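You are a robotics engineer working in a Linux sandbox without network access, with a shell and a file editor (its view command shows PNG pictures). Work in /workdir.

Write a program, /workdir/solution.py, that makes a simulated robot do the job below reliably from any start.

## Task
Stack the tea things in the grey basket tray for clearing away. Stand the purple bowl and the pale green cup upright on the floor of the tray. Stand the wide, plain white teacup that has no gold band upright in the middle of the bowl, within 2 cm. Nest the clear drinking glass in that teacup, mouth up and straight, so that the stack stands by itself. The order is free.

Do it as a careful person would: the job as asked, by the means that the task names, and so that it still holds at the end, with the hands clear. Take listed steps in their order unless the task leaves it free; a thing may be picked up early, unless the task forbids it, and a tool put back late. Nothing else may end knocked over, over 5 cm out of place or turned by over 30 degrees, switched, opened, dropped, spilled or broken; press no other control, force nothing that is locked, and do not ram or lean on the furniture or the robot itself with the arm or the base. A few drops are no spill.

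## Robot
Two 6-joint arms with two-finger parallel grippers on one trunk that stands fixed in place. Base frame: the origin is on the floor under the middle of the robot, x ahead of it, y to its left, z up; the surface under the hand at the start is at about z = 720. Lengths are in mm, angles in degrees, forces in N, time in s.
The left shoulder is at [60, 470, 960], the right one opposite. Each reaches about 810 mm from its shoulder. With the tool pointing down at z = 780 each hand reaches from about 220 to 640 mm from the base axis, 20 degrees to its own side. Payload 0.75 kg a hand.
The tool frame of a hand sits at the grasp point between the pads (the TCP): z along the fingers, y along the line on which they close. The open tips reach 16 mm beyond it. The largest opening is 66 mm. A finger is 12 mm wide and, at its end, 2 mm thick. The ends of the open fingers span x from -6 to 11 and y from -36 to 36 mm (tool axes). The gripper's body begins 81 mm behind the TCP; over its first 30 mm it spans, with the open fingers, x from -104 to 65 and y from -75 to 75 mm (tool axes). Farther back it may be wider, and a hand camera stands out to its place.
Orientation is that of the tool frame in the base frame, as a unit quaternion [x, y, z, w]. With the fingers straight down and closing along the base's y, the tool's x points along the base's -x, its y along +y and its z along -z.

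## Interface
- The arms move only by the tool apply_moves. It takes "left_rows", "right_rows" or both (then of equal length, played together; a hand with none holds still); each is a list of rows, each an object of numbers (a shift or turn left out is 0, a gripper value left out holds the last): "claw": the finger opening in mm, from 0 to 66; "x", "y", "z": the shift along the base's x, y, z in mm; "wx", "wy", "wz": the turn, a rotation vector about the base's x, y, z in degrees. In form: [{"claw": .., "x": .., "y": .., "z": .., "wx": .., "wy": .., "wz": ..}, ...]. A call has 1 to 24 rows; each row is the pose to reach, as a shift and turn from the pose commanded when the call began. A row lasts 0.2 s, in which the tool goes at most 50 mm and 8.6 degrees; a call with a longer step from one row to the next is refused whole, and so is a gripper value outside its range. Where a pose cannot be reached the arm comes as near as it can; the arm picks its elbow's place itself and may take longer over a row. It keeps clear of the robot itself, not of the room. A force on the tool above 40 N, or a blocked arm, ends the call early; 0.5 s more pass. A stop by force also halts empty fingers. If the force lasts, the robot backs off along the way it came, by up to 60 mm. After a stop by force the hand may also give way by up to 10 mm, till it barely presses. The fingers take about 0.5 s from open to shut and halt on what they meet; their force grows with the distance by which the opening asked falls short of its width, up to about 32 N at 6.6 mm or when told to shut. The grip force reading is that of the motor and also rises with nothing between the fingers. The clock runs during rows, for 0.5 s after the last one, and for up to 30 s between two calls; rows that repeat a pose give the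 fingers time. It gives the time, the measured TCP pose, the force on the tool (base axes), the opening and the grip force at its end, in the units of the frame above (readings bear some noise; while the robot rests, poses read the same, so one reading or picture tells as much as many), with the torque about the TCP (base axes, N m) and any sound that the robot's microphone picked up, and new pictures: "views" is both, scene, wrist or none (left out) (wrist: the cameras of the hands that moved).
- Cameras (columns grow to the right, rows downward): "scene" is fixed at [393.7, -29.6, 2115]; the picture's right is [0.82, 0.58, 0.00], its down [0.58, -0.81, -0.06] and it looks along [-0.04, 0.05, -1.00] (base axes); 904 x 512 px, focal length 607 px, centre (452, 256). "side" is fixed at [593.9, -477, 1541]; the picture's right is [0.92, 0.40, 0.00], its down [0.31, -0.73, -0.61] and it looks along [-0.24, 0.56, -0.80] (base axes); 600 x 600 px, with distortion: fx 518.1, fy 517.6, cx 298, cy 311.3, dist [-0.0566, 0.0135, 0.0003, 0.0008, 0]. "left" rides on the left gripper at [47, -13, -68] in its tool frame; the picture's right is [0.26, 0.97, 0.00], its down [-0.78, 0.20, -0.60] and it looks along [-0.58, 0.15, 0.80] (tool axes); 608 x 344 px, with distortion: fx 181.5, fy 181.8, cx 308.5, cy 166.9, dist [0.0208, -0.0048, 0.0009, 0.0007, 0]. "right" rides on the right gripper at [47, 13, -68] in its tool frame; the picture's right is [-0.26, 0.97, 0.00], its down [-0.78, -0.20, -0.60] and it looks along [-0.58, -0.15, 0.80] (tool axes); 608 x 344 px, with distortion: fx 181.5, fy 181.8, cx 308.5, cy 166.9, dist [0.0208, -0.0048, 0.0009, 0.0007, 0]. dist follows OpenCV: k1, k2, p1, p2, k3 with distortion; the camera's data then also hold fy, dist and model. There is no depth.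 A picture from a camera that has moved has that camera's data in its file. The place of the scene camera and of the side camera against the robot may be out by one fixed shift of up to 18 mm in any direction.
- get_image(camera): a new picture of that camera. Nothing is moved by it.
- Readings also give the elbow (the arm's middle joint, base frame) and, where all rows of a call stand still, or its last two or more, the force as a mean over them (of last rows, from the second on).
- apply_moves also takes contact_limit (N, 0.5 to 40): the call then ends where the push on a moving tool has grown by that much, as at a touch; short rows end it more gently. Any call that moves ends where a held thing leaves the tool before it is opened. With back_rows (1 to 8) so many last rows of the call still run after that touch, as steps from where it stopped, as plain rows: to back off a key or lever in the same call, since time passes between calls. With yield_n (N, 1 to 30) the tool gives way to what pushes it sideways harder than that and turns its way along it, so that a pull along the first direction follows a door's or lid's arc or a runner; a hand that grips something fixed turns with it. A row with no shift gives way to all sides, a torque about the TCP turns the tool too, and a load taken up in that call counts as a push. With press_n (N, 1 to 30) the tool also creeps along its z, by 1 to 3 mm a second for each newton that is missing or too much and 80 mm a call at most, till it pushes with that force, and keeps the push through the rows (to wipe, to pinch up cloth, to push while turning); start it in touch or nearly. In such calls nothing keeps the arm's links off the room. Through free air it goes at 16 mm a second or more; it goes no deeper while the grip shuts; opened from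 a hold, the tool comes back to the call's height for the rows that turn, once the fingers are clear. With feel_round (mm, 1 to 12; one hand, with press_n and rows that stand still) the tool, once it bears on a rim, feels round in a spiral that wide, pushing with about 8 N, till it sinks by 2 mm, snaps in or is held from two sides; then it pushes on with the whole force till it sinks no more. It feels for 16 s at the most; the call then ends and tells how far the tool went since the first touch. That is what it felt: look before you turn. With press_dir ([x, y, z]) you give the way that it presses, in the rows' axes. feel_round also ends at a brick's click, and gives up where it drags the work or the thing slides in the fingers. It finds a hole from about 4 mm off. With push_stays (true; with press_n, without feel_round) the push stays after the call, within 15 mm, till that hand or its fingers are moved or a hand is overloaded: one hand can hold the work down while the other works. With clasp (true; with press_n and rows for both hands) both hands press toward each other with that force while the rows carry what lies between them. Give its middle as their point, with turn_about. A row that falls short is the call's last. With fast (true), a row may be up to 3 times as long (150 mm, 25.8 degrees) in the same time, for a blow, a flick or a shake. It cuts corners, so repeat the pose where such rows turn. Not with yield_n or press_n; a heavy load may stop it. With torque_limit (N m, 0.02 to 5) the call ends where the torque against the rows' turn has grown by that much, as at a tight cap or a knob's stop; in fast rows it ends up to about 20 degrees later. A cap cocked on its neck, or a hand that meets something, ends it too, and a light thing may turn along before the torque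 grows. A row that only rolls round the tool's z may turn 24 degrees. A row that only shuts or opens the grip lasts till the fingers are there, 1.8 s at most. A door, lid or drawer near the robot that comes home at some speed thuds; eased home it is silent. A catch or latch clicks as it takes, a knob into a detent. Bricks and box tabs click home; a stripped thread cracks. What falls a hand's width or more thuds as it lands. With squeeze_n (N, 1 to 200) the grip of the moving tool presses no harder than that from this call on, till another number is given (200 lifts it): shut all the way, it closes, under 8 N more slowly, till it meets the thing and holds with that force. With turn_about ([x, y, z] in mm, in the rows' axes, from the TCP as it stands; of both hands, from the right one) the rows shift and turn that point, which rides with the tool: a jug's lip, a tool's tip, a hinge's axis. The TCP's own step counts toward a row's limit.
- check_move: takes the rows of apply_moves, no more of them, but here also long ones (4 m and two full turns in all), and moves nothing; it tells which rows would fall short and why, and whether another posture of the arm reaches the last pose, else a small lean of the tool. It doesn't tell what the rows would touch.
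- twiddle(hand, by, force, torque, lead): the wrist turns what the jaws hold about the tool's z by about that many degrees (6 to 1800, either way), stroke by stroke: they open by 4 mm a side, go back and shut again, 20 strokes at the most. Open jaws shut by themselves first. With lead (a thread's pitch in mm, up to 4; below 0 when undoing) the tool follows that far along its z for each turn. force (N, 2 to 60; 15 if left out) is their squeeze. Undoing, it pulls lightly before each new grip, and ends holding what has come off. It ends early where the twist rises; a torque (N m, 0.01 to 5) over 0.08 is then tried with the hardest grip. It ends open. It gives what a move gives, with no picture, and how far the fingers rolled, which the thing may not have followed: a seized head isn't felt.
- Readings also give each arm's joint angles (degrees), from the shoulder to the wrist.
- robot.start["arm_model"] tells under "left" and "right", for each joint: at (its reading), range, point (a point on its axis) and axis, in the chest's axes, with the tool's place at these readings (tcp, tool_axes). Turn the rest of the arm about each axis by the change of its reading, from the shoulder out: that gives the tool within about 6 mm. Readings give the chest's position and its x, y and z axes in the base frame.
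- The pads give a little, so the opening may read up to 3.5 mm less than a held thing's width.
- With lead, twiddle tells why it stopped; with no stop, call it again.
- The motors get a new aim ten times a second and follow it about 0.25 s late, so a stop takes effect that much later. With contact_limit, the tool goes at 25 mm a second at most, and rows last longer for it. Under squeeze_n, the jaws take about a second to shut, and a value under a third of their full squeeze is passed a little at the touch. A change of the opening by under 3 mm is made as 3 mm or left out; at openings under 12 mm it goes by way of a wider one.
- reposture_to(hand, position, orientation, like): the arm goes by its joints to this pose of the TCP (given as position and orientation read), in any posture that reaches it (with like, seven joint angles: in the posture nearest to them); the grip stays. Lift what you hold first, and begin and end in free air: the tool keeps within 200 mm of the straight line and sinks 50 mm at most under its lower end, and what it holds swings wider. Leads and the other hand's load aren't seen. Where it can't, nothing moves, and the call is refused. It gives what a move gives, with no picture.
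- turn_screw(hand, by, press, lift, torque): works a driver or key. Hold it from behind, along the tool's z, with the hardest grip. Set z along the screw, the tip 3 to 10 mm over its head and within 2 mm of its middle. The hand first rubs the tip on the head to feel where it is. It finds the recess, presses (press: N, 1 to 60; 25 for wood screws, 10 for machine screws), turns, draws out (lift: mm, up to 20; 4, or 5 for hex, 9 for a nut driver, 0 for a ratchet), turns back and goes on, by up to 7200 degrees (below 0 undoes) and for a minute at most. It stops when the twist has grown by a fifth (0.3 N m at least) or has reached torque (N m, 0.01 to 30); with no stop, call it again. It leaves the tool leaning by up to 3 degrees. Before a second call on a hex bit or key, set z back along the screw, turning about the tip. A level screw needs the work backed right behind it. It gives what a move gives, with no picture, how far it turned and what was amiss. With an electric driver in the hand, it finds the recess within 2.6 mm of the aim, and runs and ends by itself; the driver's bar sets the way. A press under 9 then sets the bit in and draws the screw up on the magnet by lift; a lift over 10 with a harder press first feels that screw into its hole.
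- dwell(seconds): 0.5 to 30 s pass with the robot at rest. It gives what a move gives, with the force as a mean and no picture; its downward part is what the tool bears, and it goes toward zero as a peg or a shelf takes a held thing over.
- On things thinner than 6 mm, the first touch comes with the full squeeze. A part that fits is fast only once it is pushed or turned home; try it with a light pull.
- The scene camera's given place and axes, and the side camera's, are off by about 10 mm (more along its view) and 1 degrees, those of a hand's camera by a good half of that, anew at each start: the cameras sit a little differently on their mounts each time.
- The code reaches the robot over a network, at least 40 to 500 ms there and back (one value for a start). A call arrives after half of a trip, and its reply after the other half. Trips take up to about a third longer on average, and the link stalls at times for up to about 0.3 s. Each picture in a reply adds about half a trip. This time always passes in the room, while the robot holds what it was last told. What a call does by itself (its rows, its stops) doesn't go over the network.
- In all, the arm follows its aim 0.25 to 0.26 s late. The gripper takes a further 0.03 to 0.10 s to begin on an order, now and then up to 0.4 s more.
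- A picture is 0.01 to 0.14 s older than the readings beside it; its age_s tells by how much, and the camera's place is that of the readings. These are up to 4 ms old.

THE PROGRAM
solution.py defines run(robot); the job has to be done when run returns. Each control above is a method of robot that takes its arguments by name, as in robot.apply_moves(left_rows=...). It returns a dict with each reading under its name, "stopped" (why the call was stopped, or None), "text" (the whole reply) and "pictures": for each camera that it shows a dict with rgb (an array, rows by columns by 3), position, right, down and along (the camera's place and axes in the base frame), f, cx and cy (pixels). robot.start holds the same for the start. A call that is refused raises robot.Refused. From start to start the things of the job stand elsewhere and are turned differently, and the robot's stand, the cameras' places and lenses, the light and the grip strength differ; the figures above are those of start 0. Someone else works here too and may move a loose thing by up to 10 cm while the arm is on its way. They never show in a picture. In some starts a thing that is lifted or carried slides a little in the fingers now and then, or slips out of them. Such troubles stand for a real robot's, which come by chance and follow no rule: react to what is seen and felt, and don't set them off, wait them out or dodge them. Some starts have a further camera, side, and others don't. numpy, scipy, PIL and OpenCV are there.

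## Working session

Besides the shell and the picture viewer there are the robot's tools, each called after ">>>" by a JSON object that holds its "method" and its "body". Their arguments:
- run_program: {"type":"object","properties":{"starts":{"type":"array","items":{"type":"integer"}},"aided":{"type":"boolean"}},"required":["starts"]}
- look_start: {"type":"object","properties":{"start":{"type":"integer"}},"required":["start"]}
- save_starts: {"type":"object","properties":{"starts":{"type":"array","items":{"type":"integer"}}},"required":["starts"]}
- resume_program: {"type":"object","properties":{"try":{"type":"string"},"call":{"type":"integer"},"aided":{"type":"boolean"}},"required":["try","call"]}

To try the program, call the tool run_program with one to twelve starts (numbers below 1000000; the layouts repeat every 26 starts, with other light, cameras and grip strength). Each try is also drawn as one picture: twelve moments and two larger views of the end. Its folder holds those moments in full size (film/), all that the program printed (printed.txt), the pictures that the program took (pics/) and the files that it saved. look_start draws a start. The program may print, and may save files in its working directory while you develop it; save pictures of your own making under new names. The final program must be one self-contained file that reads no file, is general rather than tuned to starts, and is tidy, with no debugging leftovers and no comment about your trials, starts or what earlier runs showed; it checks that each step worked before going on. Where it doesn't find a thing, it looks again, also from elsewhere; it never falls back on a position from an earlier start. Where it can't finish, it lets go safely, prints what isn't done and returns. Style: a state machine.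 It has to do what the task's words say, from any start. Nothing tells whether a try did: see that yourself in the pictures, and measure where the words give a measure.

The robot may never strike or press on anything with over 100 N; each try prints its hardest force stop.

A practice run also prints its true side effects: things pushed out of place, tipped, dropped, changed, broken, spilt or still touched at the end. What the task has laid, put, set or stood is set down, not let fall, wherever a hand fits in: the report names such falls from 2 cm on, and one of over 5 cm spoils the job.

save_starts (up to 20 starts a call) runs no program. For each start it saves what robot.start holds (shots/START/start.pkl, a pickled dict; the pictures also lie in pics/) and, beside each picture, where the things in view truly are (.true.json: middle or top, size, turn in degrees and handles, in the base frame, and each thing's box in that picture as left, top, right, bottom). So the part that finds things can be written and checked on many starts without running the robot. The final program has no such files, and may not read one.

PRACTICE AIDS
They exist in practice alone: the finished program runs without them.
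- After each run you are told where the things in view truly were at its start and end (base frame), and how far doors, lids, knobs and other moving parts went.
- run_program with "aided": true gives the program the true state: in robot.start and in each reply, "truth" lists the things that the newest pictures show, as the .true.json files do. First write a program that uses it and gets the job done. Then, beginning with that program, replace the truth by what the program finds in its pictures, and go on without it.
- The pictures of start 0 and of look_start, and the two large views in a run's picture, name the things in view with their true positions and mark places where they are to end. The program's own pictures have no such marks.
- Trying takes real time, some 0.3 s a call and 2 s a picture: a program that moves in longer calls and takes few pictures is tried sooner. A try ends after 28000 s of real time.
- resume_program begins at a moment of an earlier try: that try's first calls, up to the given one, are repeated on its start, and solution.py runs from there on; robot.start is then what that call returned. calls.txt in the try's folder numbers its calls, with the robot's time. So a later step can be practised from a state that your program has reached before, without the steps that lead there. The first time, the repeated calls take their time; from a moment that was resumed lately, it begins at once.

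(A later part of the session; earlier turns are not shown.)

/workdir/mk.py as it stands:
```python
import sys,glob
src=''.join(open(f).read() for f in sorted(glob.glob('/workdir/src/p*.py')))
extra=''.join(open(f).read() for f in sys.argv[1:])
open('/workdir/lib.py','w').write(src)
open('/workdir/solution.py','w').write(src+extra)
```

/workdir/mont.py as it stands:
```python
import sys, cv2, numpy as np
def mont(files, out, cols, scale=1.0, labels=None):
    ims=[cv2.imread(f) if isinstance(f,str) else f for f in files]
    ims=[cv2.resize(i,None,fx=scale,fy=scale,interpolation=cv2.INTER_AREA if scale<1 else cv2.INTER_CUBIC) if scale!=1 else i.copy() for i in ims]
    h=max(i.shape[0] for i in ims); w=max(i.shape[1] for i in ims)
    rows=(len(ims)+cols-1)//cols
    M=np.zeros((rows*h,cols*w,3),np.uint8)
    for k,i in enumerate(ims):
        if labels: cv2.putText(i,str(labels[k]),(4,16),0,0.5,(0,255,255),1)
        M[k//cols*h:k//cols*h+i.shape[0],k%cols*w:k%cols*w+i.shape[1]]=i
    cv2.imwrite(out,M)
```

>>> {"method": "run_program", "body": {"starts": [212,213,214,215,216,217,218,219,220,221,222,223]}}

```text
start 212: the program ran to its end; ended at 688 s after 301 calls; force stops 0; side effects: none; picture: runs/048_start212/film.png
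truly, at the start (base frame, mm): purple plastic bowl middle [314.0, 345.0, 760.0], turned -143.0 degrees; grey basket tray top [413.0, -83.0, 723.0], turned 82.0 degrees; gold-banded cup middle [435.0, -304.0, 755.0], turned -90.0 degrees; teacup middle [520.0, 178.0, 751.0], turned -90.0 degrees; purple tub top [314.0, 345.0, 724.0], turned -143.0 degrees; drinking glass middle [320.0, -290.0, 774.0], turned -90.0 degrees; teacup top [520.0, 190.0, 727.0], turned -90.0 degrees; grey basket tray middle [413.0, -83.0, 754.0], turned 82.0 degrees; paper napkin middle [627.0, 353.0, 725.0], its own corners [[582.0, 407.0, 724.0], [599.0, 290.0, 725.0], [672.0, 300.0, 725.0], [656.0, 417.0, 725.0]], 100% lying open; paper napkin middle [630.0, 357.0, 724.0], its own corners [[587.0, 411.0, 724.0], [599.0, 294.0, 724.0], [673.0, 302.0, 724.0], [661.0, 419.0, 724.0]], 100% lying open; paper napkin middle [636.0, 349.0, 724.0], its own corners [[600.0, 408.0, 724.0], [599.0, 290.0, 724.0], [673.0, 290.0, 724.0], [673.0, 408.0, 724.0]], 100% lying open; small paper scrap middle [654.0, -73.0, 721.0], its own corners [[649.0, -62.0, 721.0], [649.0, -84.0, 721.0], [659.0, -84.0, 721.0], [659.0, -62.0, 720.0]], 100% lying open
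truly, at the end (base frame, mm): purple plastic bowl middle [355.0, -56.0, 763.0], turned -38.0 degrees; grey basket tray top [413.0, -83.0, 723.0], turned 82.0 degrees; gold-banded cup middle [498.0, -152.0, 758.0], turned -20.0 degrees; teacup middle [355.0, -64.0, 758.0], turned -134.0 degrees; purple tub top [355.0, -56.0, 727.0], turned -38.0 degrees; drinking glass middle [276.0, -360.0, 774.0], turned -134.0 degrees; teacup top [364.0, -56.0, 734.0], turned -134.0 degrees; pink tea box lid middle [520.0, -455.0, 765.0], turned 25.0 degrees; left zip lip middle [231.0, -645.0, 723.0], turned -86.0 degrees; pink tea box middle [520.0, -455.0, 743.0], turned 25.0 degrees; clear zip bag middle [298.0, -700.0, 727.0]; middle zip lip middle [235.0, -705.0, 723.0], turned -86.0 degrees; pink sugar box lid middle [565.0, -550.0, 765.0], turned 28.0 degrees; bag clip catch middle [505.0, -622.0, 725.0], turned to -0.0 degrees (shut 0.0, open 35.0); pink sugar box middle [565.0, -550.0, 743.0], turned 28.0 degrees; bag clip arm middle [482.0, -664.0, 725.0], turned to 0.0 degrees (shut 0.0, open 70.0)
truly, parts that move: bag clip catch turns from 0 (shut) to 35 (open) degrees: -0 at the start, -0 to -0 on the way, -0 at the end; bag clip arm turns from 0 (shut) to 70 (open) degrees: 0 at the start, 0 to 0 on the way, 0 at the end
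approach: the drinking glass is not where it was
carry: the white teacup is not where it was
carry: the white teacup is not where it was
carry: the white teacup is not where it was
approach: the white teacup is not where it was
carry: the white teacup is not where it was
take: the white teacup is not where it was
take: the white teacup is not where it was
plan: no grip on the white teacup will do
plan: no grip on the white teacup will do
plan: no grip on the white teacup will do
plan: no grip on the white teacup will do
plan: no grip on the white teacup will do
plan: no grip on the white teacup will do
Not done: the white teacup does not stand in the purple bowl.
Not done: the drinking glass does not stand in the white teacup.

start 213: the program ran to its end; ended at 372 s after 165 calls; force stops 0; side effects: none; picture: runs/048_start213/film.png
truly, at the start (base frame, mm): purple plastic bowl middle [324.0, 354.0, 760.0], turned 135.0 degrees; grey basket tray top [448.0, -22.0, 723.0], turned -79.0 degrees; gold-banded cup middle [435.0, -254.0, 755.0], turned -90.0 degrees; teacup middle [520.0, 228.0, 751.0], turned -90.0 degrees; purple tub top [324.0, 354.0, 724.0], turned 135.0 degrees; drinking glass middle [320.0, -240.0, 774.0], turned -90.0 degrees; teacup top [520.0, 240.0, 727.0], turned -90.0 degrees; grey basket tray middle [448.0, -22.0, 754.0], turned -79.0 degrees; paper napkin middle [627.0, 404.0, 725.0], its own corners [[582.0, 457.0, 724.0], [599.0, 340.0, 725.0], [672.0, 350.0, 725.0], [656.0, 467.0, 725.0]], 100% lying open; paper napkin middle [630.0, 407.0, 724.0], its own corners [[587.0, 462.0, 724.0], [599.0, 344.0, 724.0], [673.0, 352.0, 724.0], [660.0, 469.0, 724.0]], 100% lying open; paper napkin middle [636.0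, 399.0, 724.0], its own corners [[599.0, 458.0, 724.0], [599.0, 340.0, 724.0], [673.0, 340.0, 724.0], [673.0, 458.0, 724.0]], 100% lying open; small paper scrap middle [654.0, -23.0, 721.0], its own corners [[649.0, -12.0, 721.0], [649.0, -34.0, 721.0], [659.0, -34.0, 721.0], [659.0, -12.0, 720.0]], 100% lying open; pink tea box lid middle [520.0, -405.0, 765.0], turned 25.0 degrees
truly, at the end (base frame, mm): purple plastic bowl middle [382.0, -14.0, 763.0], turned 165.0 degrees; grey basket tray top [448.0, -22.0, 723.0], turned -79.0 degrees; gold-banded cup middle [533.0, -63.0, 758.0], turned 16.0 degrees; teacup middle [386.0, -24.0, 758.0], turned -121.0 degrees; purple tub top [382.0, -14.0, 727.0], turned 165.0 degrees; drinking glass middle [391.0, -14.0, 793.0], turned 62.0 degrees; teacup top [392.0, -14.0, 734.0], turned -121.0 degrees; left zip lip middle [231.0, -595.0, 723.0], turned -86.0 degrees; pink tea box lid middle [520.0, -405.0, 765.0], turned 25.0 degrees; clear zip bag middle [298.0, -650.0, 727.0]; middle zip lip middle [235.0, -655.0, 723.0], turned -86.0 degrees; pink tea box middle [520.0, -405.0, 743.0], turned 25.0 degrees; pink sugar box lid middle [565.0, -500.0, 765.0], turned 28.0 degrees; bag clip catch middle [505.0, -572.0, 725.0], turned to -0.0 degrees (shut 0.0, open 35.0); bag clip arm middle [482.0, -613.0, 725.0], turned to 0.0 degrees (shut 0.0, open 70.0); right zip lip middle [239.0, -714.0, 723.0], turned -86.0 degrees
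truly, parts that move: bag clip catch turns from 0 (shut) to 35 (open) degrees: -0 at the start, -0 to -0 on the way, -0 at the end; bag clip arm turns from 0 (shut) to 70 (open) degrees: 0 at the start, 0 to 0 on the way, 0 at the end
approach: the drinking glass is not where it was

start 214: the program ran to its end; ended at 284 s after 151 calls; force stops 0; side effects: none; picture: runs/048_start214/film.png
truly, at the start (base frame, mm): purple plastic bowl middle [340.0, 282.0, 760.0], turned 152.0 degrees; grey basket tray top [467.0, -19.0, 723.0], turned -91.0 degrees; gold-banded cup middle [435.0, -254.0, 755.0], turned -90.0 degrees; teacup middle [520.0, 228.0, 751.0], turned -90.0 degrees; purple tub top [340.0, 282.0, 724.0], turned 152.0 degrees; drinking glass middle [320.0, -240.0, 774.0], turned -90.0 degrees; teacup top [520.0, 240.0, 727.0], turned -90.0 degrees; grey basket tray middle [467.0, -19.0, 754.0], turned -91.0 degrees; paper napkin middle [627.0, 403.0, 725.0], its own corners [[582.0, 457.0, 724.0], [599.0, 340.0, 725.0], [672.0, 350.0, 725.0], [656.0, 467.0, 725.0]], 100% lying open; paper napkin middle [630.0, 407.0, 724.0], its own corners [[587.0, 461.0, 724.0], [599.0, 344.0, 724.0], [673.0, 352.0, 724.0], [661.0, 469.0, 724.0]], 100% lying open; paper napkin middle [636.0, 399.0, 724.0], its own corners [[600.0, 458.0, 724.0], [599.0, 340.0, 724.0], [673.0, 340.0, 724.0], [674.0, 458.0, 724.0]], 100% lying open; pink tea box lid middle [520.0, -405.0, 765.0], turned 25.0 degrees
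truly, at the end (base frame, mm): purple plastic bowl middle [404.0, 3.0, 763.0], turned 35.0 degrees; grey basket tray top [467.0, -19.0, 723.0], turned -91.0 degrees; gold-banded cup middle [537.0, -77.0, 758.0], turned 27.0 degrees; teacup middle [406.0, -9.0, 758.0], turned -118.0 degrees; purple tub top [404.0, 3.0, 727.0], turned 35.0 degrees; drinking glass middle [412.0, 2.0, 793.0], turned -1.0 degrees; teacup top [412.0, 2.0, 734.0], turned -118.0 degrees; left zip lip middle [231.0, -595.0, 723.0], turned -86.0 degrees; clear zip bag middle [298.0, -650.0, 727.0]; pink tea box lid middle [520.0, -405.0, 765.0], turned 25.0 degrees; middle zip lip middle [235.0, -655.0, 723.0], turned -86.0 degrees; pink tea box middle [520.0, -405.0, 743.0], turned 25.0 degrees; pink sugar box lid middle [565.0, -500.0, 765.0], turned 28.0 degrees; right zip lip middle [239.0, -714.0, 723.0], turned -86.0 degrees; bag clip arm middle [482.0, -614.0, 725.0], turned to 0.0 degrees (shut 0.0, open 70.0); yellow bag clip middle [483.0, -619.0, 725.0], turned 62.0 degrees
truly, parts that move: bag clip catch turns from 0 (shut) to 35 (open) degrees: -0 at the start, -0 to -0 on the way, -0 at the end; bag clip arm turns from 0 (shut) to 70 (open) degrees: 0 at the start, 0 to 0 on the way, 0 at the end

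start 215: the program ran to its end; ended at 310 s after 155 calls; force stops 0; side effects: none; picture: runs/048_start215/film.png
truly, at the start (base frame, mm): purple plastic bowl middle [319.0, 280.0, 760.0], turned -168.0 degrees; grey basket tray top [453.0, -52.0, 723.0], turned 93.0 degrees; gold-banded cup middle [435.0, -304.0, 755.0], turned -90.0 degrees; teacup middle [520.0, 178.0, 751.0], turned -90.0 degrees; purple tub top [319.0, 280.0, 724.0], turned -168.0 degrees; drinking glass middle [320.0, -290.0, 774.0], turned -90.0 degrees; teacup top [520.0, 190.0, 727.0], turned -90.0 degrees; grey basket tray middle [453.0, -52.0, 754.0], turned 93.0 degrees; paper napkin middle [627.0, 353.0, 725.0], its own corners [[582.0, 407.0, 724.0], [599.0, 290.0, 725.0], [672.0, 300.0, 725.0], [656.0, 417.0, 725.0]], 100% lying open; paper napkin middle [630.0, 357.0, 724.0], its own corners [[587.0, 411.0, 724.0], [599.0, 294.0, 724.0], [673.0, 302.0, 724.0], [661.0, 419.0, 724.0]], 100% lying open; paper napkin middle [636.0, 349.0, 724.0], its own corners [[600.0, 408.0, 724.0], [599.0, 290.0, 724.0], [673.0, 290.0, 724.0], [673.0, 408.0, 724.0]], 100% lying open
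truly, at the end (base frame, mm): purple plastic bowl middle [389.0, -32.0, 763.0], turned 72.0 degrees; grey basket tray top [453.0, -52.0, 723.0], turned 93.0 degrees; gold-banded cup middle [528.0, -99.0, 758.0], turned 32.0 degrees; teacup middle [386.0, -43.0, 758.0], turned -137.0 degrees; purple tub top [389.0, -32.0, 727.0], turned 72.0 degrees; drinking glass middle [396.0, -35.0, 793.0], turned 15.0 degrees; teacup top [395.0, -35.0, 734.0], turned -137.0 degrees; left zip lip middle [231.0, -645.0, 723.0], turned -86.0 degrees; pink tea box lid middle [520.0, -455.0, 765.0], turned 25.0 degrees; pink tea box middle [520.0, -455.0, 743.0], turned 25.0 degrees; clear zip bag middle [298.0, -700.0, 727.0]; middle zip lip middle [235.0, -705.0, 723.0], turned -86.0 degrees; pink sugar box lid middle [565.0, -550.0, 765.0], turned 28.0 degrees; bag clip arm middle [482.0, -664.0, 725.0], turned to 0.0 degrees (shut 0.0, open 70.0); pink sugar box middle [565.0, -550.0, 743.0], turned 28.0 degrees; yellow bag clip middle [483.0, -669.0, 725.0], turned 62.0 degrees
truly, parts that move: bag clip arm turns from 0 (shut) to 70 (open) degrees: 0 at the start, 0 to 0 on the way, 0 at the end; bag clip catch turns from 0 (shut) to 35 (open) degrees: -0 at the start, -0 to -0 on the way, -0 at the end

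start 216: the program ran to its end; ended at 282 s after 160 calls; force stops 0; side effects: none; picture: runs/048_start216/film.png
truly, at the start (base frame, mm): purple plastic bowl middle [364.0, 344.0, 760.0], turned 4.0 degrees; grey basket tray top [400.0, 2.0, 723.0], turned 88.0 degrees; gold-banded cup middle [435.0, -254.0, 755.0], turned -90.0 degrees; teacup middle [520.0, 228.0, 751.0], turned -90.0 degrees; purple tub top [364.0, 344.0, 724.0], turned 4.0 degrees; drinking glass middle [320.0, -240.0, 774.0], turned -90.0 degrees; teacup top [520.0, 240.0, 727.0], turned -90.0 degrees; grey basket tray middle [400.0, 2.0, 754.0], turned 88.0 degrees
truly, at the end (base frame, mm): purple plastic bowl middle [341.0, 2.0, 763.0], turned 3.0 degrees; grey basket tray top [400.0, 2.0, 723.0], turned 88.0 degrees; gold-banded cup middle [487.0, -52.0, 758.0], turned 37.0 degrees; teacup middle [340.0, -8.0, 758.0], turned -118.0 degrees; purple tub top [341.0, 2.0, 727.0], turned 3.0 degrees; drinking glass middle [346.0, 4.0, 793.0], turned 1.0 degrees; teacup top [345.0, 3.0, 734.0], turned -118.0 degrees; left zip lip middle [231.0, -595.0, 723.0], turned -86.0 degrees; clear zip bag middle [298.0, -650.0, 727.0]; pink tea box lid middle [520.0, -405.0, 765.0], turned 25.0 degrees; middle zip lip middle [235.0, -655.0, 723.0], turned -86.0 degrees; pink tea box middle [520.0, -405.0, 743.0], turned 25.0 degrees; pink sugar box lid middle [565.0, -500.0, 765.0], turned 28.0 degrees; right zip lip middle [239.0, -714.0, 723.0], turned -86.0 degrees; bag clip arm middle [482.0, -614.0, 725.0], turned to 0.0 degrees (shut 0.0, open 70.0); yellow bag clip middle [483.0, -619.0, 725.0], turned 62.0 degrees
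truly, parts that move: bag clip arm turns from 0 (shut) to 70 (open) degrees: 0 at the start, 0 to 0 on the way, 0 at the end; bag clip catch turns from 0 (shut) to 35 (open) degrees: -0 at the start, -0 to -0 on the way, -0 at the end

start 217: the program ran to its end; ended at 297 s after 155 calls; force stops 0; side effects: none; picture: runs/048_start217/film.png
truly, at the start (base frame, mm): purple plastic bowl middle [321.0, 372.0, 760.0], turned 56.0 degrees; grey basket tray top [460.0, -11.0, 723.0], turned -90.0 degrees; gold-banded cup middle [435.0, -254.0, 755.0], turned -90.0 degrees; teacup middle [520.0, 228.0, 751.0], turned -90.0 degrees; purple tub top [321.0, 372.0, 724.0], turned 56.0 degrees; drinking glass middle [320.0, -240.0, 774.0], turned -90.0 degrees; teacup top [520.0, 240.0, 727.0], turned -90.0 degrees; grey basket tray middle [460.0, -11.0, 754.0], turned -90.0 degrees; small paper scrap middle [654.0, -23.0, 721.0], its own corners [[649.0, -12.0, 721.0], [649.0, -34.0, 721.0], [659.0, -34.0, 721.0], [659.0, -12.0, 720.0]], 100% lying open
truly, at the end (base frame, mm): purple plastic bowl middle [396.0, -2.0, 763.0], turned -108.0 degrees; grey basket tray top [460.0, -11.0, 723.0], turned -90.0 degrees; gold-banded cup middle [538.0, -68.0, 758.0], turned 30.0 degrees; teacup middle [398.0, -11.0, 758.0], turned -116.0 degrees; purple tub top [396.0, -2.0, 727.0], turned -108.0 degrees; drinking glass middle [403.0, 0.0, 793.0], turned 17.0 degrees; teacup top [403.0, 0.0, 734.0], turned -116.0 degrees; left zip lip middle [231.0, -595.0, 723.0], turned -86.0 degrees; clear zip bag middle [298.0, -650.0, 727.0]; pink tea box lid middle [520.0, -405.0, 765.0], turned 25.0 degrees; middle zip lip middle [235.0, -655.0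, 723.0], turned -86.0 degrees; pink tea box middle [520.0, -405.0, 743.0], turned 25.0 degrees; pink sugar box lid middle [565.0, -500.0, 765.0], turned 28.0 degrees; bag clip catch middle [505.0, -572.0, 725.0], turned to -0.0 degrees (shut 0.0, open 35.0); right zip lip middle [239.0, -714.0, 723.0], turned -86.0 degrees; bag clip arm middle [482.0, -614.0, 725.0], turned to 0.0 degrees (shut 0.0, open 70.0)
truly, parts that move: bag clip catch turns from 0 (shut) to 35 (open) degrees: -0 at the start, -0 to -0 on the way, -0 at the end; bag clip arm turns from 0 (shut) to 70 (open) degrees: 0 at the start, 0 to 0 on the way, 0 at the end

start 218: the program ran to its end; ended at 310 s after 155 calls; force stops 0; side effects: none; picture: runs/048_start218/film.png
truly, at the start (base frame, mm): purple plastic bowl middle [338.0, 367.0, 760.0], turned 134.0 degrees; grey basket tray top [417.0, -38.0, 723.0], turned -92.0 degrees; gold-banded cup middle [435.0, -254.0, 755.0], turned -90.0 degrees; teacup middle [520.0, 228.0, 751.0], turned -90.0 degrees; purple tub top [338.0, 367.0, 724.0], turned 134.0 degrees; drinking glass middle [320.0, -240.0, 774.0], turned -90.0 degrees; teacup top [520.0, 240.0, 727.0], turned -90.0 degrees; grey basket tray middle [417.0, -38.0, 754.0], turned -92.0 degrees; paper napkin middle [627.0, 404.0, 725.0], its own corners [[582.0, 457.0, 724.0], [599.0, 340.0, 725.0], [672.0, 350.0, 725.0], [656.0, 467.0, 725.0]], 100% lying open; paper napkin middle [630.0, 407.0, 724.0], its own corners [[587.0, 462.0, 724.0], [599.0, 344.0, 724.0], [673.0, 352.0, 724.0], [660.0, 469.0, 724.0]], 100% lying open; paper napkin middle [636.0, 399.0, 724.0], its own corners [[599.0, 458.0, 724.0], [599.0, 340.0, 724.0], [673.0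, 340.0, 724.0], [673.0, 458.0, 724.0]], 100% lying open; small paper scrap middle [654.0, -23.0, 721.0], its own corners [[649.0, -12.0, 721.0], [649.0, -34.0, 721.0], [659.0, -34.0, 721.0], [659.0, -12.0, 720.0]], 100% lying open
truly, at the end (base frame, mm): purple plastic bowl middle [359.0, -12.0, 763.0], turned 133.0 degrees; grey basket tray top [417.0, -38.0, 723.0], turned -92.0 degrees; gold-banded cup middle [487.0, -87.0, 758.0], turned 55.0 degrees; teacup middle [361.0, -22.0, 758.0], turned -118.0 degrees; purple tub top [359.0, -12.0, 727.0], turned 133.0 degrees; drinking glass middle [366.0, -11.0, 793.0], turned -11.0 degrees; teacup top [366.0, -12.0, 734.0], turned -118.0 degrees; left zip lip middle [231.0, -595.0, 723.0], turned -86.0 degrees; clear zip bag middle [298.0, -650.0, 727.0]; pink tea box lid middle [520.0, -405.0, 765.0], turned 25.0 degrees; middle zip lip middle [235.0, -655.0, 723.0], turned -86.0 degrees; pink tea box middle [520.0, -405.0, 743.0], turned 25.0 degrees; pink sugar box lid middle [565.0, -500.0, 765.0], turned 28.0 degrees; right zip lip middle [239.0, -714.0, 723.0], turned -86.0 degrees; bag clip catch middle [505.0, -572.0, 725.0], turned to -0.0 degrees (shut 0.0, open 35.0); bag clip arm middle [482.0, -613.0, 725.0], turned to 0.0 degrees (shut 0.0, open 70.0)
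truly, parts that move: bag clip catch turns from 0 (shut) to 35 (open) degrees: -0 at the start, -0 to -0 on the way, -0 at the end; bag clip arm turns from 0 (shut) to 70 (open) degrees: 0 at the start, 0 to 0 on the way, 0 at the end

start 219: the program ran to its end; ended at 311 s after 152 calls; force stops 0; side effects: none; picture: runs/048_start219/film.png
truly, at the start (base frame, mm): purple plastic bowl middle [312.0, 281.0, 760.0], turned 32.0 degrees; grey basket tray top [410.0, -17.0, 723.0], turned 86.0 degrees; gold-banded cup middle [435.0, -254.0, 755.0], turned -90.0 degrees; teacup middle [520.0, 228.0, 751.0], turned -90.0 degrees; purple tub top [312.0, 281.0, 724.0], turned 32.0 degrees; drinking glass middle [320.0, -240.0, 774.0], turned -90.0 degrees; teacup top [520.0, 240.0, 727.0], turned -90.0 degrees; grey basket tray middle [410.0, -17.0, 754.0], turned 86.0 degrees; paper napkin middle [627.0, 403.0, 725.0], its own corners [[582.0, 457.0, 724.0], [599.0, 340.0, 725.0], [672.0, 350.0, 725.0], [656.0, 467.0, 725.0]], 100% lying open; paper napkin middle [630.0, 407.0, 724.0], its own corners [[587.0, 461.0, 724.0], [599.0, 344.0, 724.0], [673.0, 352.0, 724.0], [661.0, 469.0, 724.0]], 100% lying open; paper napkin middle [636.0, 399.0, 724.0], its own corners [[600.0, 458.0, 724.0], [599.0, 340.0, 724.0], [673.0, 340.0, 724.0], [674.0, 458.0, 724.0]], 100% lying open
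truly, at the end (base frame, mm): purple plastic bowl middle [354.0, 3.0, 763.0], turned 47.0 degrees; grey basket tray top [411.0, -17.0, 723.0], turned 86.0 degrees; gold-banded cup middle [491.0, -77.0, 758.0], turned 15.0 degrees; teacup middle [354.0, -6.0, 758.0], turned -116.0 degrees; purple tub top [354.0, 3.0, 727.0], turned 47.0 degrees; drinking glass middle [360.0, 5.0, 793.0], turned 0.0 degrees; teacup top [359.0, 5.0, 734.0], turned -116.0 degrees; left zip lip middle [231.0, -595.0, 723.0], turned -86.0 degrees; pink tea box lid middle [520.0, -405.0, 765.0], turned 25.0 degrees; clear zip bag middle [298.0, -650.0, 727.0]; middle zip lip middle [235.0, -655.0, 723.0], turned -86.0 degrees; pink tea box middle [520.0, -405.0, 743.0], turned 25.0 degrees; pink sugar box lid middle [565.0, -500.0, 765.0], turned 28.0 degrees; bag clip catch middle [505.0, -572.0, 725.0], turned to -0.0 degrees (shut 0.0, open 35.0); bag clip arm middle [482.0, -614.0, 725.0], turned to 0.0 degrees (shut 0.0, open 70.0); right zip lip middle [239.0, -714.0, 723.0], turned -86.0 degrees
truly, parts that move: bag clip catch turns from 0 (shut) to 35 (open) degrees: -0 at the start, -0 to -0 on the way, -0 at the end; bag clip arm turns from 0 (shut) to 70 (open) degrees: 0 at the start, 0 to 0 on the way, 0 at the end

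start 220: the program ran to its end; ended at 301 s after 164 calls; force stops 0; side effects: none; picture: runs/048_start220/film.png
truly, at the start (base frame, mm): purple plastic bowl middle [360.0, 211.0, 760.0], turned -89.0 degrees; grey basket tray top [440.0, -50.0, 723.0], turned -90.0 degrees; gold-banded cup middle [435.0, -304.0, 755.0], turned -90.0 degrees; teacup middle [520.0, 178.0, 751.0], turned -90.0 degrees; purple tub top [360.0, 211.0, 724.0], turned -89.0 degrees; drinking glass middle [320.0, -290.0, 774.0], turned -90.0 degrees; teacup top [520.0, 190.0, 727.0], turned -90.0 degrees; grey basket tray middle [440.0, -50.0, 754.0], turned -90.0 degrees; paper napkin middle [627.0, 354.0, 725.0], its own corners [[582.0, 407.0, 724.0], [599.0, 290.0, 725.0], [672.0, 300.0, 725.0], [656.0, 417.0, 725.0]], 100% lying open; paper napkin middle [630.0, 357.0, 724.0], its own corners [[587.0, 412.0, 724.0], [599.0, 294.0, 724.0], [673.0, 302.0, 724.0], [660.0, 419.0, 724.0]], 100% lying open; paper napkin middle [636.0, 349.0, 724.0], its own corners [[599.0, 408.0, 724.0], [599.0, 290.0, 724.0], [673.0, 290.0, 724.0], [673.0, 408.0, 724.0]], 100% lying open
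truly, at the end (base frame, mm): purple plastic bowl middle [382.0, -28.0, 763.0], turned 149.0 degrees; grey basket tray top [441.0, -50.0, 723.0], turned -90.0 degrees; gold-banded cup middle [522.0, -107.0, 758.0], turned 14.0 degrees; teacup middle [380.0, -38.0, 758.0], turned -131.0 degrees; purple tub top [382.0, -28.0, 727.0], turned 149.0 degrees; drinking glass middle [389.0, -29.0, 793.0], turned 19.0 degrees; teacup top [388.0, -29.0, 734.0], turned -131.0 degrees; pink tea box lid middle [520.0, -455.0, 765.0], turned 25.0 degrees; left zip lip middle [231.0, -645.0, 723.0], turned -86.0 degrees; pink tea box middle [520.0, -455.0, 743.0], turned 25.0 degrees; clear zip bag middle [298.0, -700.0, 727.0]; middle zip lip middle [235.0, -705.0, 723.0], turned -86.0 degrees; pink sugar box lid middle [565.0, -550.0, 765.0], turned 28.0 degrees; pink sugar box middle [565.0, -550.0, 743.0], turned 28.0 degrees; right zip lip middle [239.0, -764.0, 723.0], turned -86.0 degrees
truly, parts that move: bag clip arm turns from 0 (shut) to 70 (open) degrees: 0 at the start, 0 to 0 on the way, 0 at the end; bag clip catch turns from 0 (shut) to 35 (open) degrees: -0 at the start, -0 to -0 on the way, -0 at the end
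approach: the purple bowl is not where it was

start 221: the program ran to its end; ended at 363 s after 160 calls; force stops 0; side effects: none; picture: runs/048_start221/film.png
truly, at the start (base frame, mm): purple plastic bowl middle [294.0, 326.0, 760.0], turned 50.0 degrees; grey basket tray top [440.0, 0.0, 723.0], turned -90.0 degrees; gold-banded cup middle [435.0, -254.0, 755.0], turned -90.0 degrees; teacup middle [520.0, 228.0, 751.0], turned -90.0 degrees; purple tub top [294.0, 326.0, 724.0], turned 50.0 degrees; drinking glass middle [320.0, -240.0, 774.0], turned -90.0 degrees; teacup top [520.0, 240.0, 727.0], turned -90.0 degrees; grey basket tray middle [440.0, 0.0, 754.0], turned -90.0 degrees; paper napkin middle [627.0, 403.0, 725.0], its own corners [[582.0, 457.0, 724.0], [599.0, 340.0, 725.0], [672.0, 350.0, 725.0], [656.0, 467.0, 725.0]], 100% lying open; paper napkin middle [630.0, 407.0, 724.0], its own corners [[587.0, 461.0, 724.0], [599.0, 344.0, 724.0], [673.0, 352.0, 724.0], [661.0, 469.0, 724.0]], 100% lying open; paper napkin middle [636.0, 399.0, 724.0], its own corners [[600.0, 458.0, 724.0], [599.0, 340.0, 724.0], [673.0, 340.0, 724.0], [674.0, 458.0, 724.0]], 100% lying open
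truly, at the end (base frame, mm): purple plastic bowl middle [375.0, -7.0, 763.0], turned -115.0 degrees; grey basket tray top [440.0, 0.0, 723.0], turned -90.0 degrees; gold-banded cup middle [524.0, -58.0, 758.0], turned 21.0 degrees; teacup middle [380.0, -14.0, 758.0], turned -116.0 degrees; purple tub top [375.0, -7.0, 727.0], turned -115.0 degrees; drinking glass middle [385.0, -3.0, 793.0], turned 0.0 degrees; teacup top [385.0, -4.0, 734.0], turned -116.0 degrees; left zip lip middle [231.0, -595.0, 723.0], turned -86.0 degrees; clear zip bag middle [298.0, -650.0, 727.0]; pink tea box lid middle [520.0, -405.0, 765.0], turned 25.0 degrees; middle zip lip middle [235.0, -655.0, 723.0], turned -86.0 degrees; pink tea box middle [520.0, -405.0, 743.0], turned 25.0 degrees; pink sugar box lid middle [565.0, -500.0, 765.0], turned 28.0 degrees; right zip lip middle [239.0, -714.0, 723.0], turned -86.0 degrees; bag clip arm middle [482.0, -614.0, 725.0], turned to 0.0 degrees (shut 0.0, open 70.0); yellow bag clip middle [483.0, -619.0, 725.0], turned 62.0 degrees
truly, parts that move: bag clip arm turns from 0 (shut) to 70 (open) degrees: 0 at the start, 0 to 0 on the way, 0 at the end; bag clip catch turns from 0 (shut) to 35 (open) degrees: -0 at the start, -0 to -0 on the way, -0 at the end

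start 222: the program ran to its end; ended at 637 s after 291 calls; force stops 0; side effects: none; picture: runs/048_start222/film.png
truly, at the start (base frame, mm): purple plastic bowl middle [306.0, 253.0, 760.0], turned 148.0 degrees; grey basket tray top [421.0, -46.0, 723.0], turned -85.0 degrees; gold-banded cup middle [435.0, -304.0, 755.0], turned -90.0 degrees; teacup middle [520.0, 178.0, 751.0], turned -90.0 degrees; purple tub top [306.0, 253.0, 724.0], turned 148.0 degrees; drinking glass middle [320.0, -290.0, 774.0], turned -90.0 degrees; teacup top [520.0, 190.0, 727.0], turned -90.0 degrees; grey basket tray middle [421.0, -46.0, 754.0], turned -85.0 degrees
truly, at the end (base frame, mm): purple plastic bowl middle [361.0, -28.0, 763.0], turned 178.0 degrees; grey basket tray top [422.0, -45.0, 723.0], turned -85.0 degrees; gold-banded cup middle [508.0, -93.0, 758.0], turned 30.0 degrees; teacup middle [361.0, -37.0, 758.0], turned -137.0 degrees; purple tub top [361.0, -28.0, 727.0], turned 178.0 degrees; drinking glass middle [231.0, -320.0, 774.0], turned -132.0 degrees; teacup top [370.0, -29.0, 734.0], turned -137.0 degrees; pink tea box lid middle [520.0, -455.0, 765.0], turned 25.0 degrees; left zip lip middle [231.0, -645.0, 723.0], turned -86.0 degrees; pink tea box middle [520.0, -455.0, 743.0], turned 25.0 degrees; clear zip bag middle [298.0, -700.0, 727.0]; pink sugar box lid middle [565.0, -550.0, 765.0], turned 28.0 degrees; middle zip lip middle [235.0, -705.0, 723.0], turned -86.0 degrees; pink sugar box middle [565.0, -550.0, 743.0], turned 28.0 degrees; bag clip arm middle [482.0, -664.0, 725.0], turned to 0.0 degrees (shut 0.0, open 70.0); yellow bag clip middle [483.0, -669.0, 725.0], turned 62.0 degrees
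truly, parts that move: bag clip arm turns from 0 (shut) to 70 (open) degrees: 0 at the start, 0 to 0 on the way, 0 at the end; bag clip catch turns from 0 (shut) to 35 (open) degrees: -0 at the start, -0 to -0 on the way, -0 at the end
approach: the drinking glass is not where it was
carry: the white teacup is not where it was
carry: the white teacup is not where it was
approach: the white teacup is not where it was
plan: no grip on the white teacup will do
approach: the white teacup is not where it was
carry: the white teacup is not where it was
carry: the white teacup is not where it was
plan: no grip on the white teacup will do
approach: the white teacup is not where it was
plan: no grip on the white teacup will do
plan: no grip on the white teacup will do
plan: no grip on the white teacup will do
plan: no grip on the white teacup will do
Not done: the white teacup does not stand in the purple bowl.
Not done: the drinking glass does not stand in the white teacup.

start 223: the program ran to its end; ended at 286 s after 153 calls; force stops 0; side effects: none; picture: runs/048_start223/film.png
truly, at the start (base frame, mm): purple plastic bowl middle [296.0, 297.0, 760.0], turned -150.0 degrees; grey basket tray top [440.0, 0.0, 723.0], turned -90.0 degrees; gold-banded cup middle [435.0, -254.0, 755.0], turned -90.0 degrees; teacup middle [520.0, 228.0, 751.0], turned -90.0 degrees; purple tub top [296.0, 297.0, 724.0], turned -150.0 degrees; drinking glass middle [320.0, -240.0, 774.0], turned -90.0 degrees; teacup top [520.0, 240.0, 727.0], turned -90.0 degrees; grey basket tray middle [440.0, 0.0, 754.0], turned -90.0 degrees; pink tea box lid middle [520.0, -405.0, 765.0], turned 25.0 degrees; small paper scrap middle [654.0, -23.0, 721.0], its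 own corners [[649.0, -12.0, 721.0], [649.0, -34.0, 721.0], [659.0, -34.0, 721.0], [659.0, -12.0, 720.0]], 100% lying open; pink tea box middle [520.0, -405.0, 743.0], turned 25.0 degrees
truly, at the end (base frame, mm): purple plastic bowl middle [379.0, -2.0, 763.0], turned 59.0 degrees; grey basket tray top [440.0, 0.0, 723.0], turned -90.0 degrees; gold-banded cup middle [525.0, -62.0, 758.0], turned 19.0 degrees; teacup middle [379.0, -12.0, 758.0], turned -118.0 degrees; purple tub top [379.0, -2.0, 727.0], turned 59.0 degrees; drinking glass middle [384.0, -1.0, 793.0], turned 10.0 degrees; teacup top [385.0, -2.0, 734.0], turned -118.0 degrees; left zip lip middle [231.0, -595.0, 723.0], turned -86.0 degrees; pink tea box lid middle [520.0, -405.0, 765.0], turned 25.0 degrees; clear zip bag middle [298.0, -650.0, 727.0]; middle zip lip middle [235.0, -655.0, 723.0], turned -86.0 degrees; pink tea box middle [520.0, -405.0, 743.0], turned 25.0 degrees; pink sugar box lid middle [565.0, -500.0, 765.0], turned 28.0 degrees; bag clip catch middle [505.0, -572.0, 725.0], turned to -0.0 degrees (shut 0.0, open 35.0); bag clip arm middle [482.0, -613.0, 725.0], turned to 0.0 degrees (shut 0.0, open 70.0); right zip lip middle [239.0, -714.0, 723.0], turned -86.0 degrees
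truly, parts that move: bag clip catch turns from 0 (shut) to 35 (open) degrees: -0 at the start, -0 to -0 on the way, -0 at the end; bag clip arm turns from 0 (shut) to 70 (open) degrees: 0 at the start, 0 to 0 on the way, 0 at the end
```

```bash
cd /workdir && python3 - <<'E'
import ast,re,collections
src=open('solution.py').read()
t=ast.parse(src)
defs=[]
for n in ast.walk(t):
    if isinstance(n,(ast.FunctionDef,ast.ClassDef)): defs.append(n.name)
    if isinstance(n,ast.Assign):
        for tg in n.targets:
            for m in ast.walk(tg):
                if isinstance(m,ast.Name): defs.append(m.id)
                if isinstance(m,ast.Attribute): defs.append(m.attr)
    if isinstance(n,(ast.Import,ast.ImportFrom)):
        for a in n.names: defs.append(a.asname or a.name)
loads=collections.Counter()
for n in ast.walk(t):
    if isinstance(n,ast.Name) and isinstance(n.ctx,ast.Load): loads[n.id]+=1
    if isinstance(n,ast.Attribute) and isinstance(n.ctx,ast.Load): loads[n.attr]+=1
print(sorted({d for d in defs if not loads[d]}))
print(re.findall(r'open\(|pickle|truth|imwrite|\.save\(["\']|print\(',src))
E
```

```text
['_', '__getitem__', '__matmul__']
['print(', 'print(', 'print(']
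```

View /workdir/runs/048_start212/film.png

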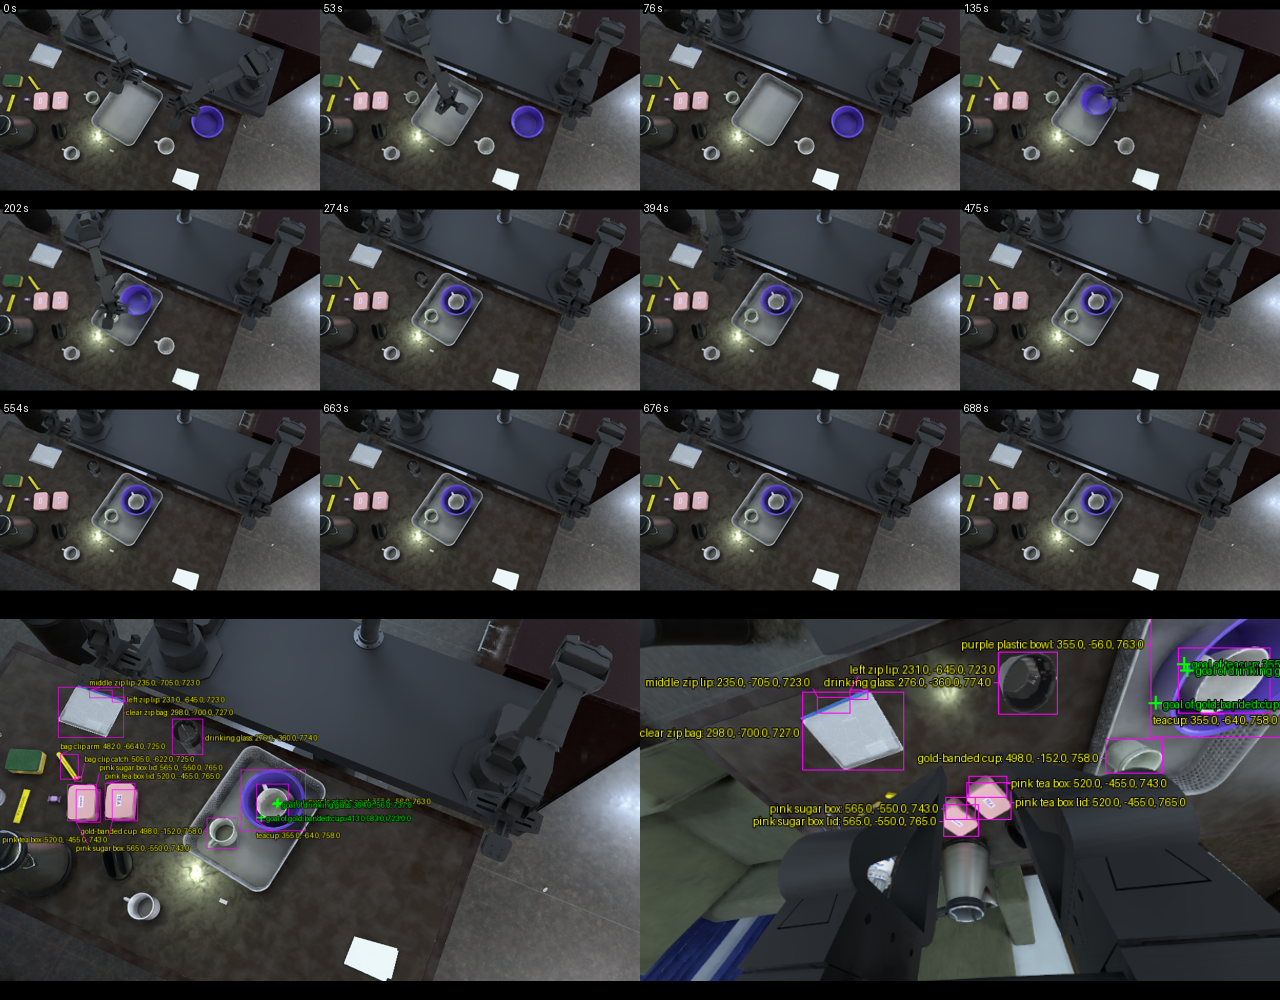

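```bash
cd /workdir && cat devtools.py && cat snap.py && cat ov.py && cat rep.py && ls runs/048_start212 && ls runs/048_start212/pics | head -100 | tr '\n' ' '
```

```text
# ---- dev
import pickle, time
np.set_printoptions(precision=1, suppress=True, linewidth=200)
TRACE=[]; OVER=[]; REC=[None]
def tr(*a): TRACE.append('%3d '%(len(REC[0].log)-1)+' '.join(str(x) for x in a))
class Rec:
    def __init__(s, robot):
        s.r=robot; s.start=robot.start; s.Refused=robot.Refused; s.log=[('start',{},robot.start)]; s.truth={}; s.note(robot.start); REC[0]=s
    def note(s,r):
        for o in r.get('truth') or []:
            k={'purple plastic bowl':'bowl','teacup':'teacup','gold-banded cup':'cup','drinking glass':'glass','grey basket tray':'tray'}.get(o['name'])
            if k and 'centre' in o and not (k=='cup' and o['centre'][0]>680): s.truth[k]=o
    def __getattr__(s,name):
        f=getattr(s.r,name)
        def call(**kw):
            try: r=f(**kw)
            except s.Refused as e: s.log.append((name,kw,str(e))); raise
            s.log.append((name,kw,{k:v for k,v in r.items() if k!='arm_model'})); s.note(r); return r
        return call
    def t(s,k):
        o=s.truth.get(k)
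        if not o: return ''
        p=np.r_[o['centre'][:2],o['foot_top_z'][0]]-{'teacup':12.5,'cup':14.5}.get(k,0)*heading(o['yaw'])
        return 'TRUE %s tilt %s yaw %s'%(p,o['tilt'],o['yaw'])
def hook(cls,name,after):
    f=getattr(cls,name)
    def g(s,*a,**k):
        r=f(s,*a,**k); after(s,r,*a,**k); return r
    g.__name__=name; setattr(cls,name,g)
def on_move(s,r,pose,speed=32,*a,**k):
    tr('  move',s.name,pose.p,'v',speed,'err',pose.error_to(s.pose()),'F',np.array(s.world.reply[s.name+'_wrist_force']),'w',s.opening(),'elb %.0f j6 %.0f'%(s.joints()[2],s.joints()[5]),('STOP '+r) if r else '')
hook(Arm,'move',on_move)
_fit=fit
def fit(belief,models,**k):
    r=_fit(belief,models,**k); m=models()
    if m:
        v=next(iter(m.values()))[0].view; pts=[]
        for n,(e,_) in m.items():
            if e.view is not v: continue
            o,st=e.find(3); pts.append(np.c_[e.pixels,(np.abs(o)<1.3)&(st>3)])
        OVER.append((v.index,v.name,np.vstack(pts).astype(np.float32)))
        tr('  fit#%d'%(len(OVER)-1),v.name,' '.join('%s %d/%.2f'%(n[1] if isinstance(n,tuple) else n,x.count,x.support) for n,x in r.items()))
    return r
SNAPS=[]; JOB=[None]; STATE=['']
def on_view(s,r,camera):
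    r.index=len(REC[0].log)-1; j=JOB[0]
    SNAPS.append(dict(i=r.index,camera=camera,state=STATE[0],name=j.name,mean=s.belief.mean.copy(),cov=s.belief.cov.copy(),slot=dict(s.belief.slot),known=set(s.known),
        grey=dict(s.grey),homes=dict(s.homes),last_held=dict(s.last_held),held=None if j.held is None else (j.held.p,j.held.R),grip=None if j.grip is None else (j.grip.p,j.grip.R),truth=dict(REC[0].truth)))
hook(World,'view',on_view)
hook(World,'locate',lambda s,r,name,views: tr(' locate',name,len(views),r,s.belief[name],REC[0].t(name)))
hook(World,'try_guess',lambda s,r,name,guess,views: tr('  guess',name,guess.numbers(),'-> %.2f'%r[0],r[1].numbers()))
hook(World,'fit_held',lambda s,r,view,name,held: tr(' held',name,(held.inverse()@r[0]).numbers(),s.belief[name],REC[0].t(name)))
hook(Job,'look_at',lambda s,r,name: tr(' at',name,s.world.belief[name],REC[0].t(name)))
def state(name):
    f=getattr(Job,name)
    def g(s):
        STATE[0]=name; tr('==',name,s.name,'cpu %.0f'%time.process_time())
        try: r=f(s)
        except Exception as e: tr('!! TROUBLE',name,e); raise
        if name=='plan': tr(' grip',s.arm.name,s.grip.p,'laid' if s.laid else '','pitch %.0f'%(np.arcsin(s.grip.R[2,0])/RAD))
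        if name=='calibrate': tr([(s.world.belief[h+' joints'],s.world.belief[h+' mount']) for h in HANDS])
        if name in('release','take','set_down'): tr(' w',s.arm.opening(),REC[0].t(s.name))
        return r
    g.__name__=name; setattr(Job,name,g)
for n in 'survey calibrate choose plan turn_round approach take lift carry lower set_down release check recover retrace seek regroup let_down give_up'.split():
    if hasattr(Job,n): state(n)
def run(robot):
    robot=Rec(robot)
    JOB[0]=Job(robot)
    try: JOB[0].run()
    finally:
        open('trace.txt','w').write('\n'.join(TRACE)+'\n'); pickle.dump(SNAPS,open('snaps.pkl','wb')); pickle.dump(OVER,open('over.pkl','wb')); pickle.dump(robot.log,open('log.pkl','wb'))
import pickle,glob,numpy as np,cv2
import lib as S
from lib import *
from mont import mont
np.set_printoptions(precision=1,suppress=True,linewidth=200,formatter={'float':lambda x:'%5.1f'%x})
class R:
    def __init__(s,log): s.log=log; s.start=log[0][2]
    def get_image(s,camera): return s.log[s.i][2]
def snaps(pat,pick=lambda s:True):
    for d in sorted(glob.glob(('/workdir/runs/%s*'%pat if pat[-1]!='/' else '/workdir/runs/'+pat[:-1]))):
        log=pickle.load(open(d+'/log.pkl','rb')); r=R(log); w=World(r)
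        for s in pickle.load(open(d+'/snaps.pkl','rb')):
            if not pick(s): continue
            for k,sl in s['slot'].items(): assert w.belief.slot[k]==sl,k
            w.belief.restore((s['mean'],s['cov'])); w.known=set(s['known']); w.grey=dict(s['grey']); w.homes=dict(s.get('homes',{})); r.i=s['i']; w.last_held=dict(s.get('last_held',{}))
            w.reply=[l[2] for l in log[:s['i']+1] if isinstance(l[2],dict) and 'left_joint angles' in l[2]][-1]
            s['run']=d.split('/')[-1]; s['rgb']=log[s['i']][2]['pictures'][s['camera']]['rgb']
            for k in ('held','grip'):
                if s[k] is not None: s[k]=Pose(*s[k])
            yield s,w,w.view(s['camera'])
def truepose(s,k):
    o=s['truth'][k]; return Pose(np.r_[o['centre'][:2],o['foot_top_z'][0]]-{'teacup':12.5,'cup':14.5}.get(k,0)*heading(o['yaw']),turn(UP*o['yaw']))
def draw(s,sets,sc=2,crop=None):
    im=((s['rgb'][...,::-1]/255.)**.7*255).astype(np.uint8); im=cv2.resize(im,None,fx=sc,fy=sc,interpolation=cv2.INTER_CUBIC)
    for px,c in sets:
        for u,v in px: cv2.circle(im,(int((u+.5)*sc),int((v+.5)*sc)),1,c,-1)
    if crop is not None:
        u,v,w,h=crop; im=cv2.getRectSubPix(im,(int(w*sc),int(h*sc)),(float(u*sc),float(v*sc)))
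    return im
import sys,pickle,glob,numpy as np,cv2
from mont import mont
d=sorted(glob.glob('/workdir/runs/%s*'%sys.argv[1]))[-1]; L=pickle.load(open(d+'/log.pkl','rb')); O=pickle.load(open(d+'/over.pkl','rb'))
cols=int(sys.argv[2]); sc=float(sys.argv[3]); ims=[]
for a in sys.argv[4:]:
    ks=[int(k) for k in a.split('+')]; i,c,_=O[ks[0]]
    im=((L[i][2]['pictures'][c]['rgb'][...,::-1]/255.)**.7*255).astype(np.uint8); im=cv2.resize(im,None,fx=sc,fy=sc,interpolation=cv2.INTER_CUBIC)
    for k in ks:
        for u,v,h in O[k][2]: cv2.circle(im,(int((u+.5)*sc),int((v+.5)*sc)),1,(0,255,0) if h else (0,0,255),-1)
    ims.append(im)
mont(ims,'/workdir/v/a.png',cols,1,sys.argv[4:])
"""margins of traced runs"""
import sys,glob,re,pickle,numpy as np
for d in sorted(sum((glob.glob('/workdir/runs/%s*'%a) for a in sys.argv[1:]),[])):
    T=open(d+'/trace.txt').read().split('\n'); S=pickle.load(open(d+'/snaps.pkl','rb')); tr=S[-1]['truth']; t0=S[0]['truth']
    def ax(t,k):
        o=t[k]; a=o['yaw']*np.pi/180; return np.array(o['centre'][:2])-{'teacup':12.5,'cup':14.5}.get(k,0)*np.array([np.cos(a),np.sin(a)])
    st=None; cal=[]; moved=[]; errs=[]; held=[]; low={}
    for i,l in enumerate(T):
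        m=re.match(r'\s*\d+ == (\w+) (\w+)',l)
        if m: st,nm=m.groups()
        if st=='calibrate' and ' tray ' in l: cal.append(float(l.split('/')[-1]))
        m=re.match(r'\s*\d+  at (\w+) \[(.*?)\] TRUE \[(.*?)\]',l)
        if m and st=='take': errs.append('%s %.0f'%(m[1][0],np.linalg.norm((np.array(m[2].split(),float)[:3]-np.array(m[3].split(),float))[:2])))
        if 'fit#' in l and st in('approach','take','check'):
            for n,c,s in re.findall(r'(\w+) (\d+)/([\d.]+)',l):
                if n==nm and ' at ' in T[i+1]: low[n]=min(low.get(n,1),float(s))
        if 'TROUBLE' in l:
            k=[s for s in S if s['i']>=int(l.split()[0])][0]; n=k['name']
            moved.append('%s/%s moved %.0f'%(st,n,np.linalg.norm(ax(k['truth'],n)-ax(t0,n)) if n in t0 else -1))
    print(d.split('/')[-1],'cal',len(cal),'%.2f'%min(cal),'low',' '.join('%s %.2f'%(k[0],v) for k,v in low.items()),'| axis %.0f box %.0f glass %.0f'%(np.linalg.norm(ax(tr,'teacup')-ax(tr,'bowl')),np.linalg.norm(np.array(tr['teacup']['centre'][:2])-ax(tr,'bowl')),np.linalg.norm(ax(tr,'glass')-ax(tr,'teacup'))),'tilt',[tr[k]['tilt'] for k in('bowl','cup','teacup','glass')],moved)
calls.txt
film
film.png
pics
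printed.txt
solution.py
000_left.json 000_left.png 000_right.json 000_right.png 000_scene.json 000_scene.png 000_side.json 000_side.png 004_scene.json 004_scene.png 007_left.json 007_left.png 009_left.json 009_left.png 014_left.json 014_left.png 016_left.json 016_left.png 022_right.json 022_right.png 025_right.json 025_right.png 030_right.json 030_right.png 032_right.json 032_right.png 036_scene.json 036_scene.png 037_side.json 037_side.png 038_scene.json 038_scene.png 039_side.json 039_side.png 042_left.json 042_left.png 044_left.json 044_left.png 047_left.json 047_left.png 049_left.json 049_left.png 057_left.json 057_left.png 059_left.json 059_left.png 063_left.json 063_left.png 066_left.json 066_left.png 068_left.json 068_left.png 070_left.json 070_left.png 076_left.json 076_left.png 081_scene.json 081_scene.png 082_side.json 082_side.png 084_right.json 084_right.png 087_right.json 087_right.png 089_right.json 089_right.png 091_right.json 091_right.png 096_right.json 096_right.png 099_right.json 099_right.png 102_right.json 102_right.png 107_right.json 107_right.png 109_right.json 109_right.png 112_right.json 112_right.png 116_right.json 116_right.png 120_scene.json 120_scene.png 121_side.json 121_side.png 124_left.json 124_left.png 127_left.json 127_left.png 129_left.json 129_left.png 131_left.json 131_left.png 135_left.json 135_left.png 137_left.json 137_left.png 140_left.json 140_left.png 
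```

```bash
cd /workdir && python3 mk.py devtools.py && wc -l solution.py
```

```text
1802 solution.py
```

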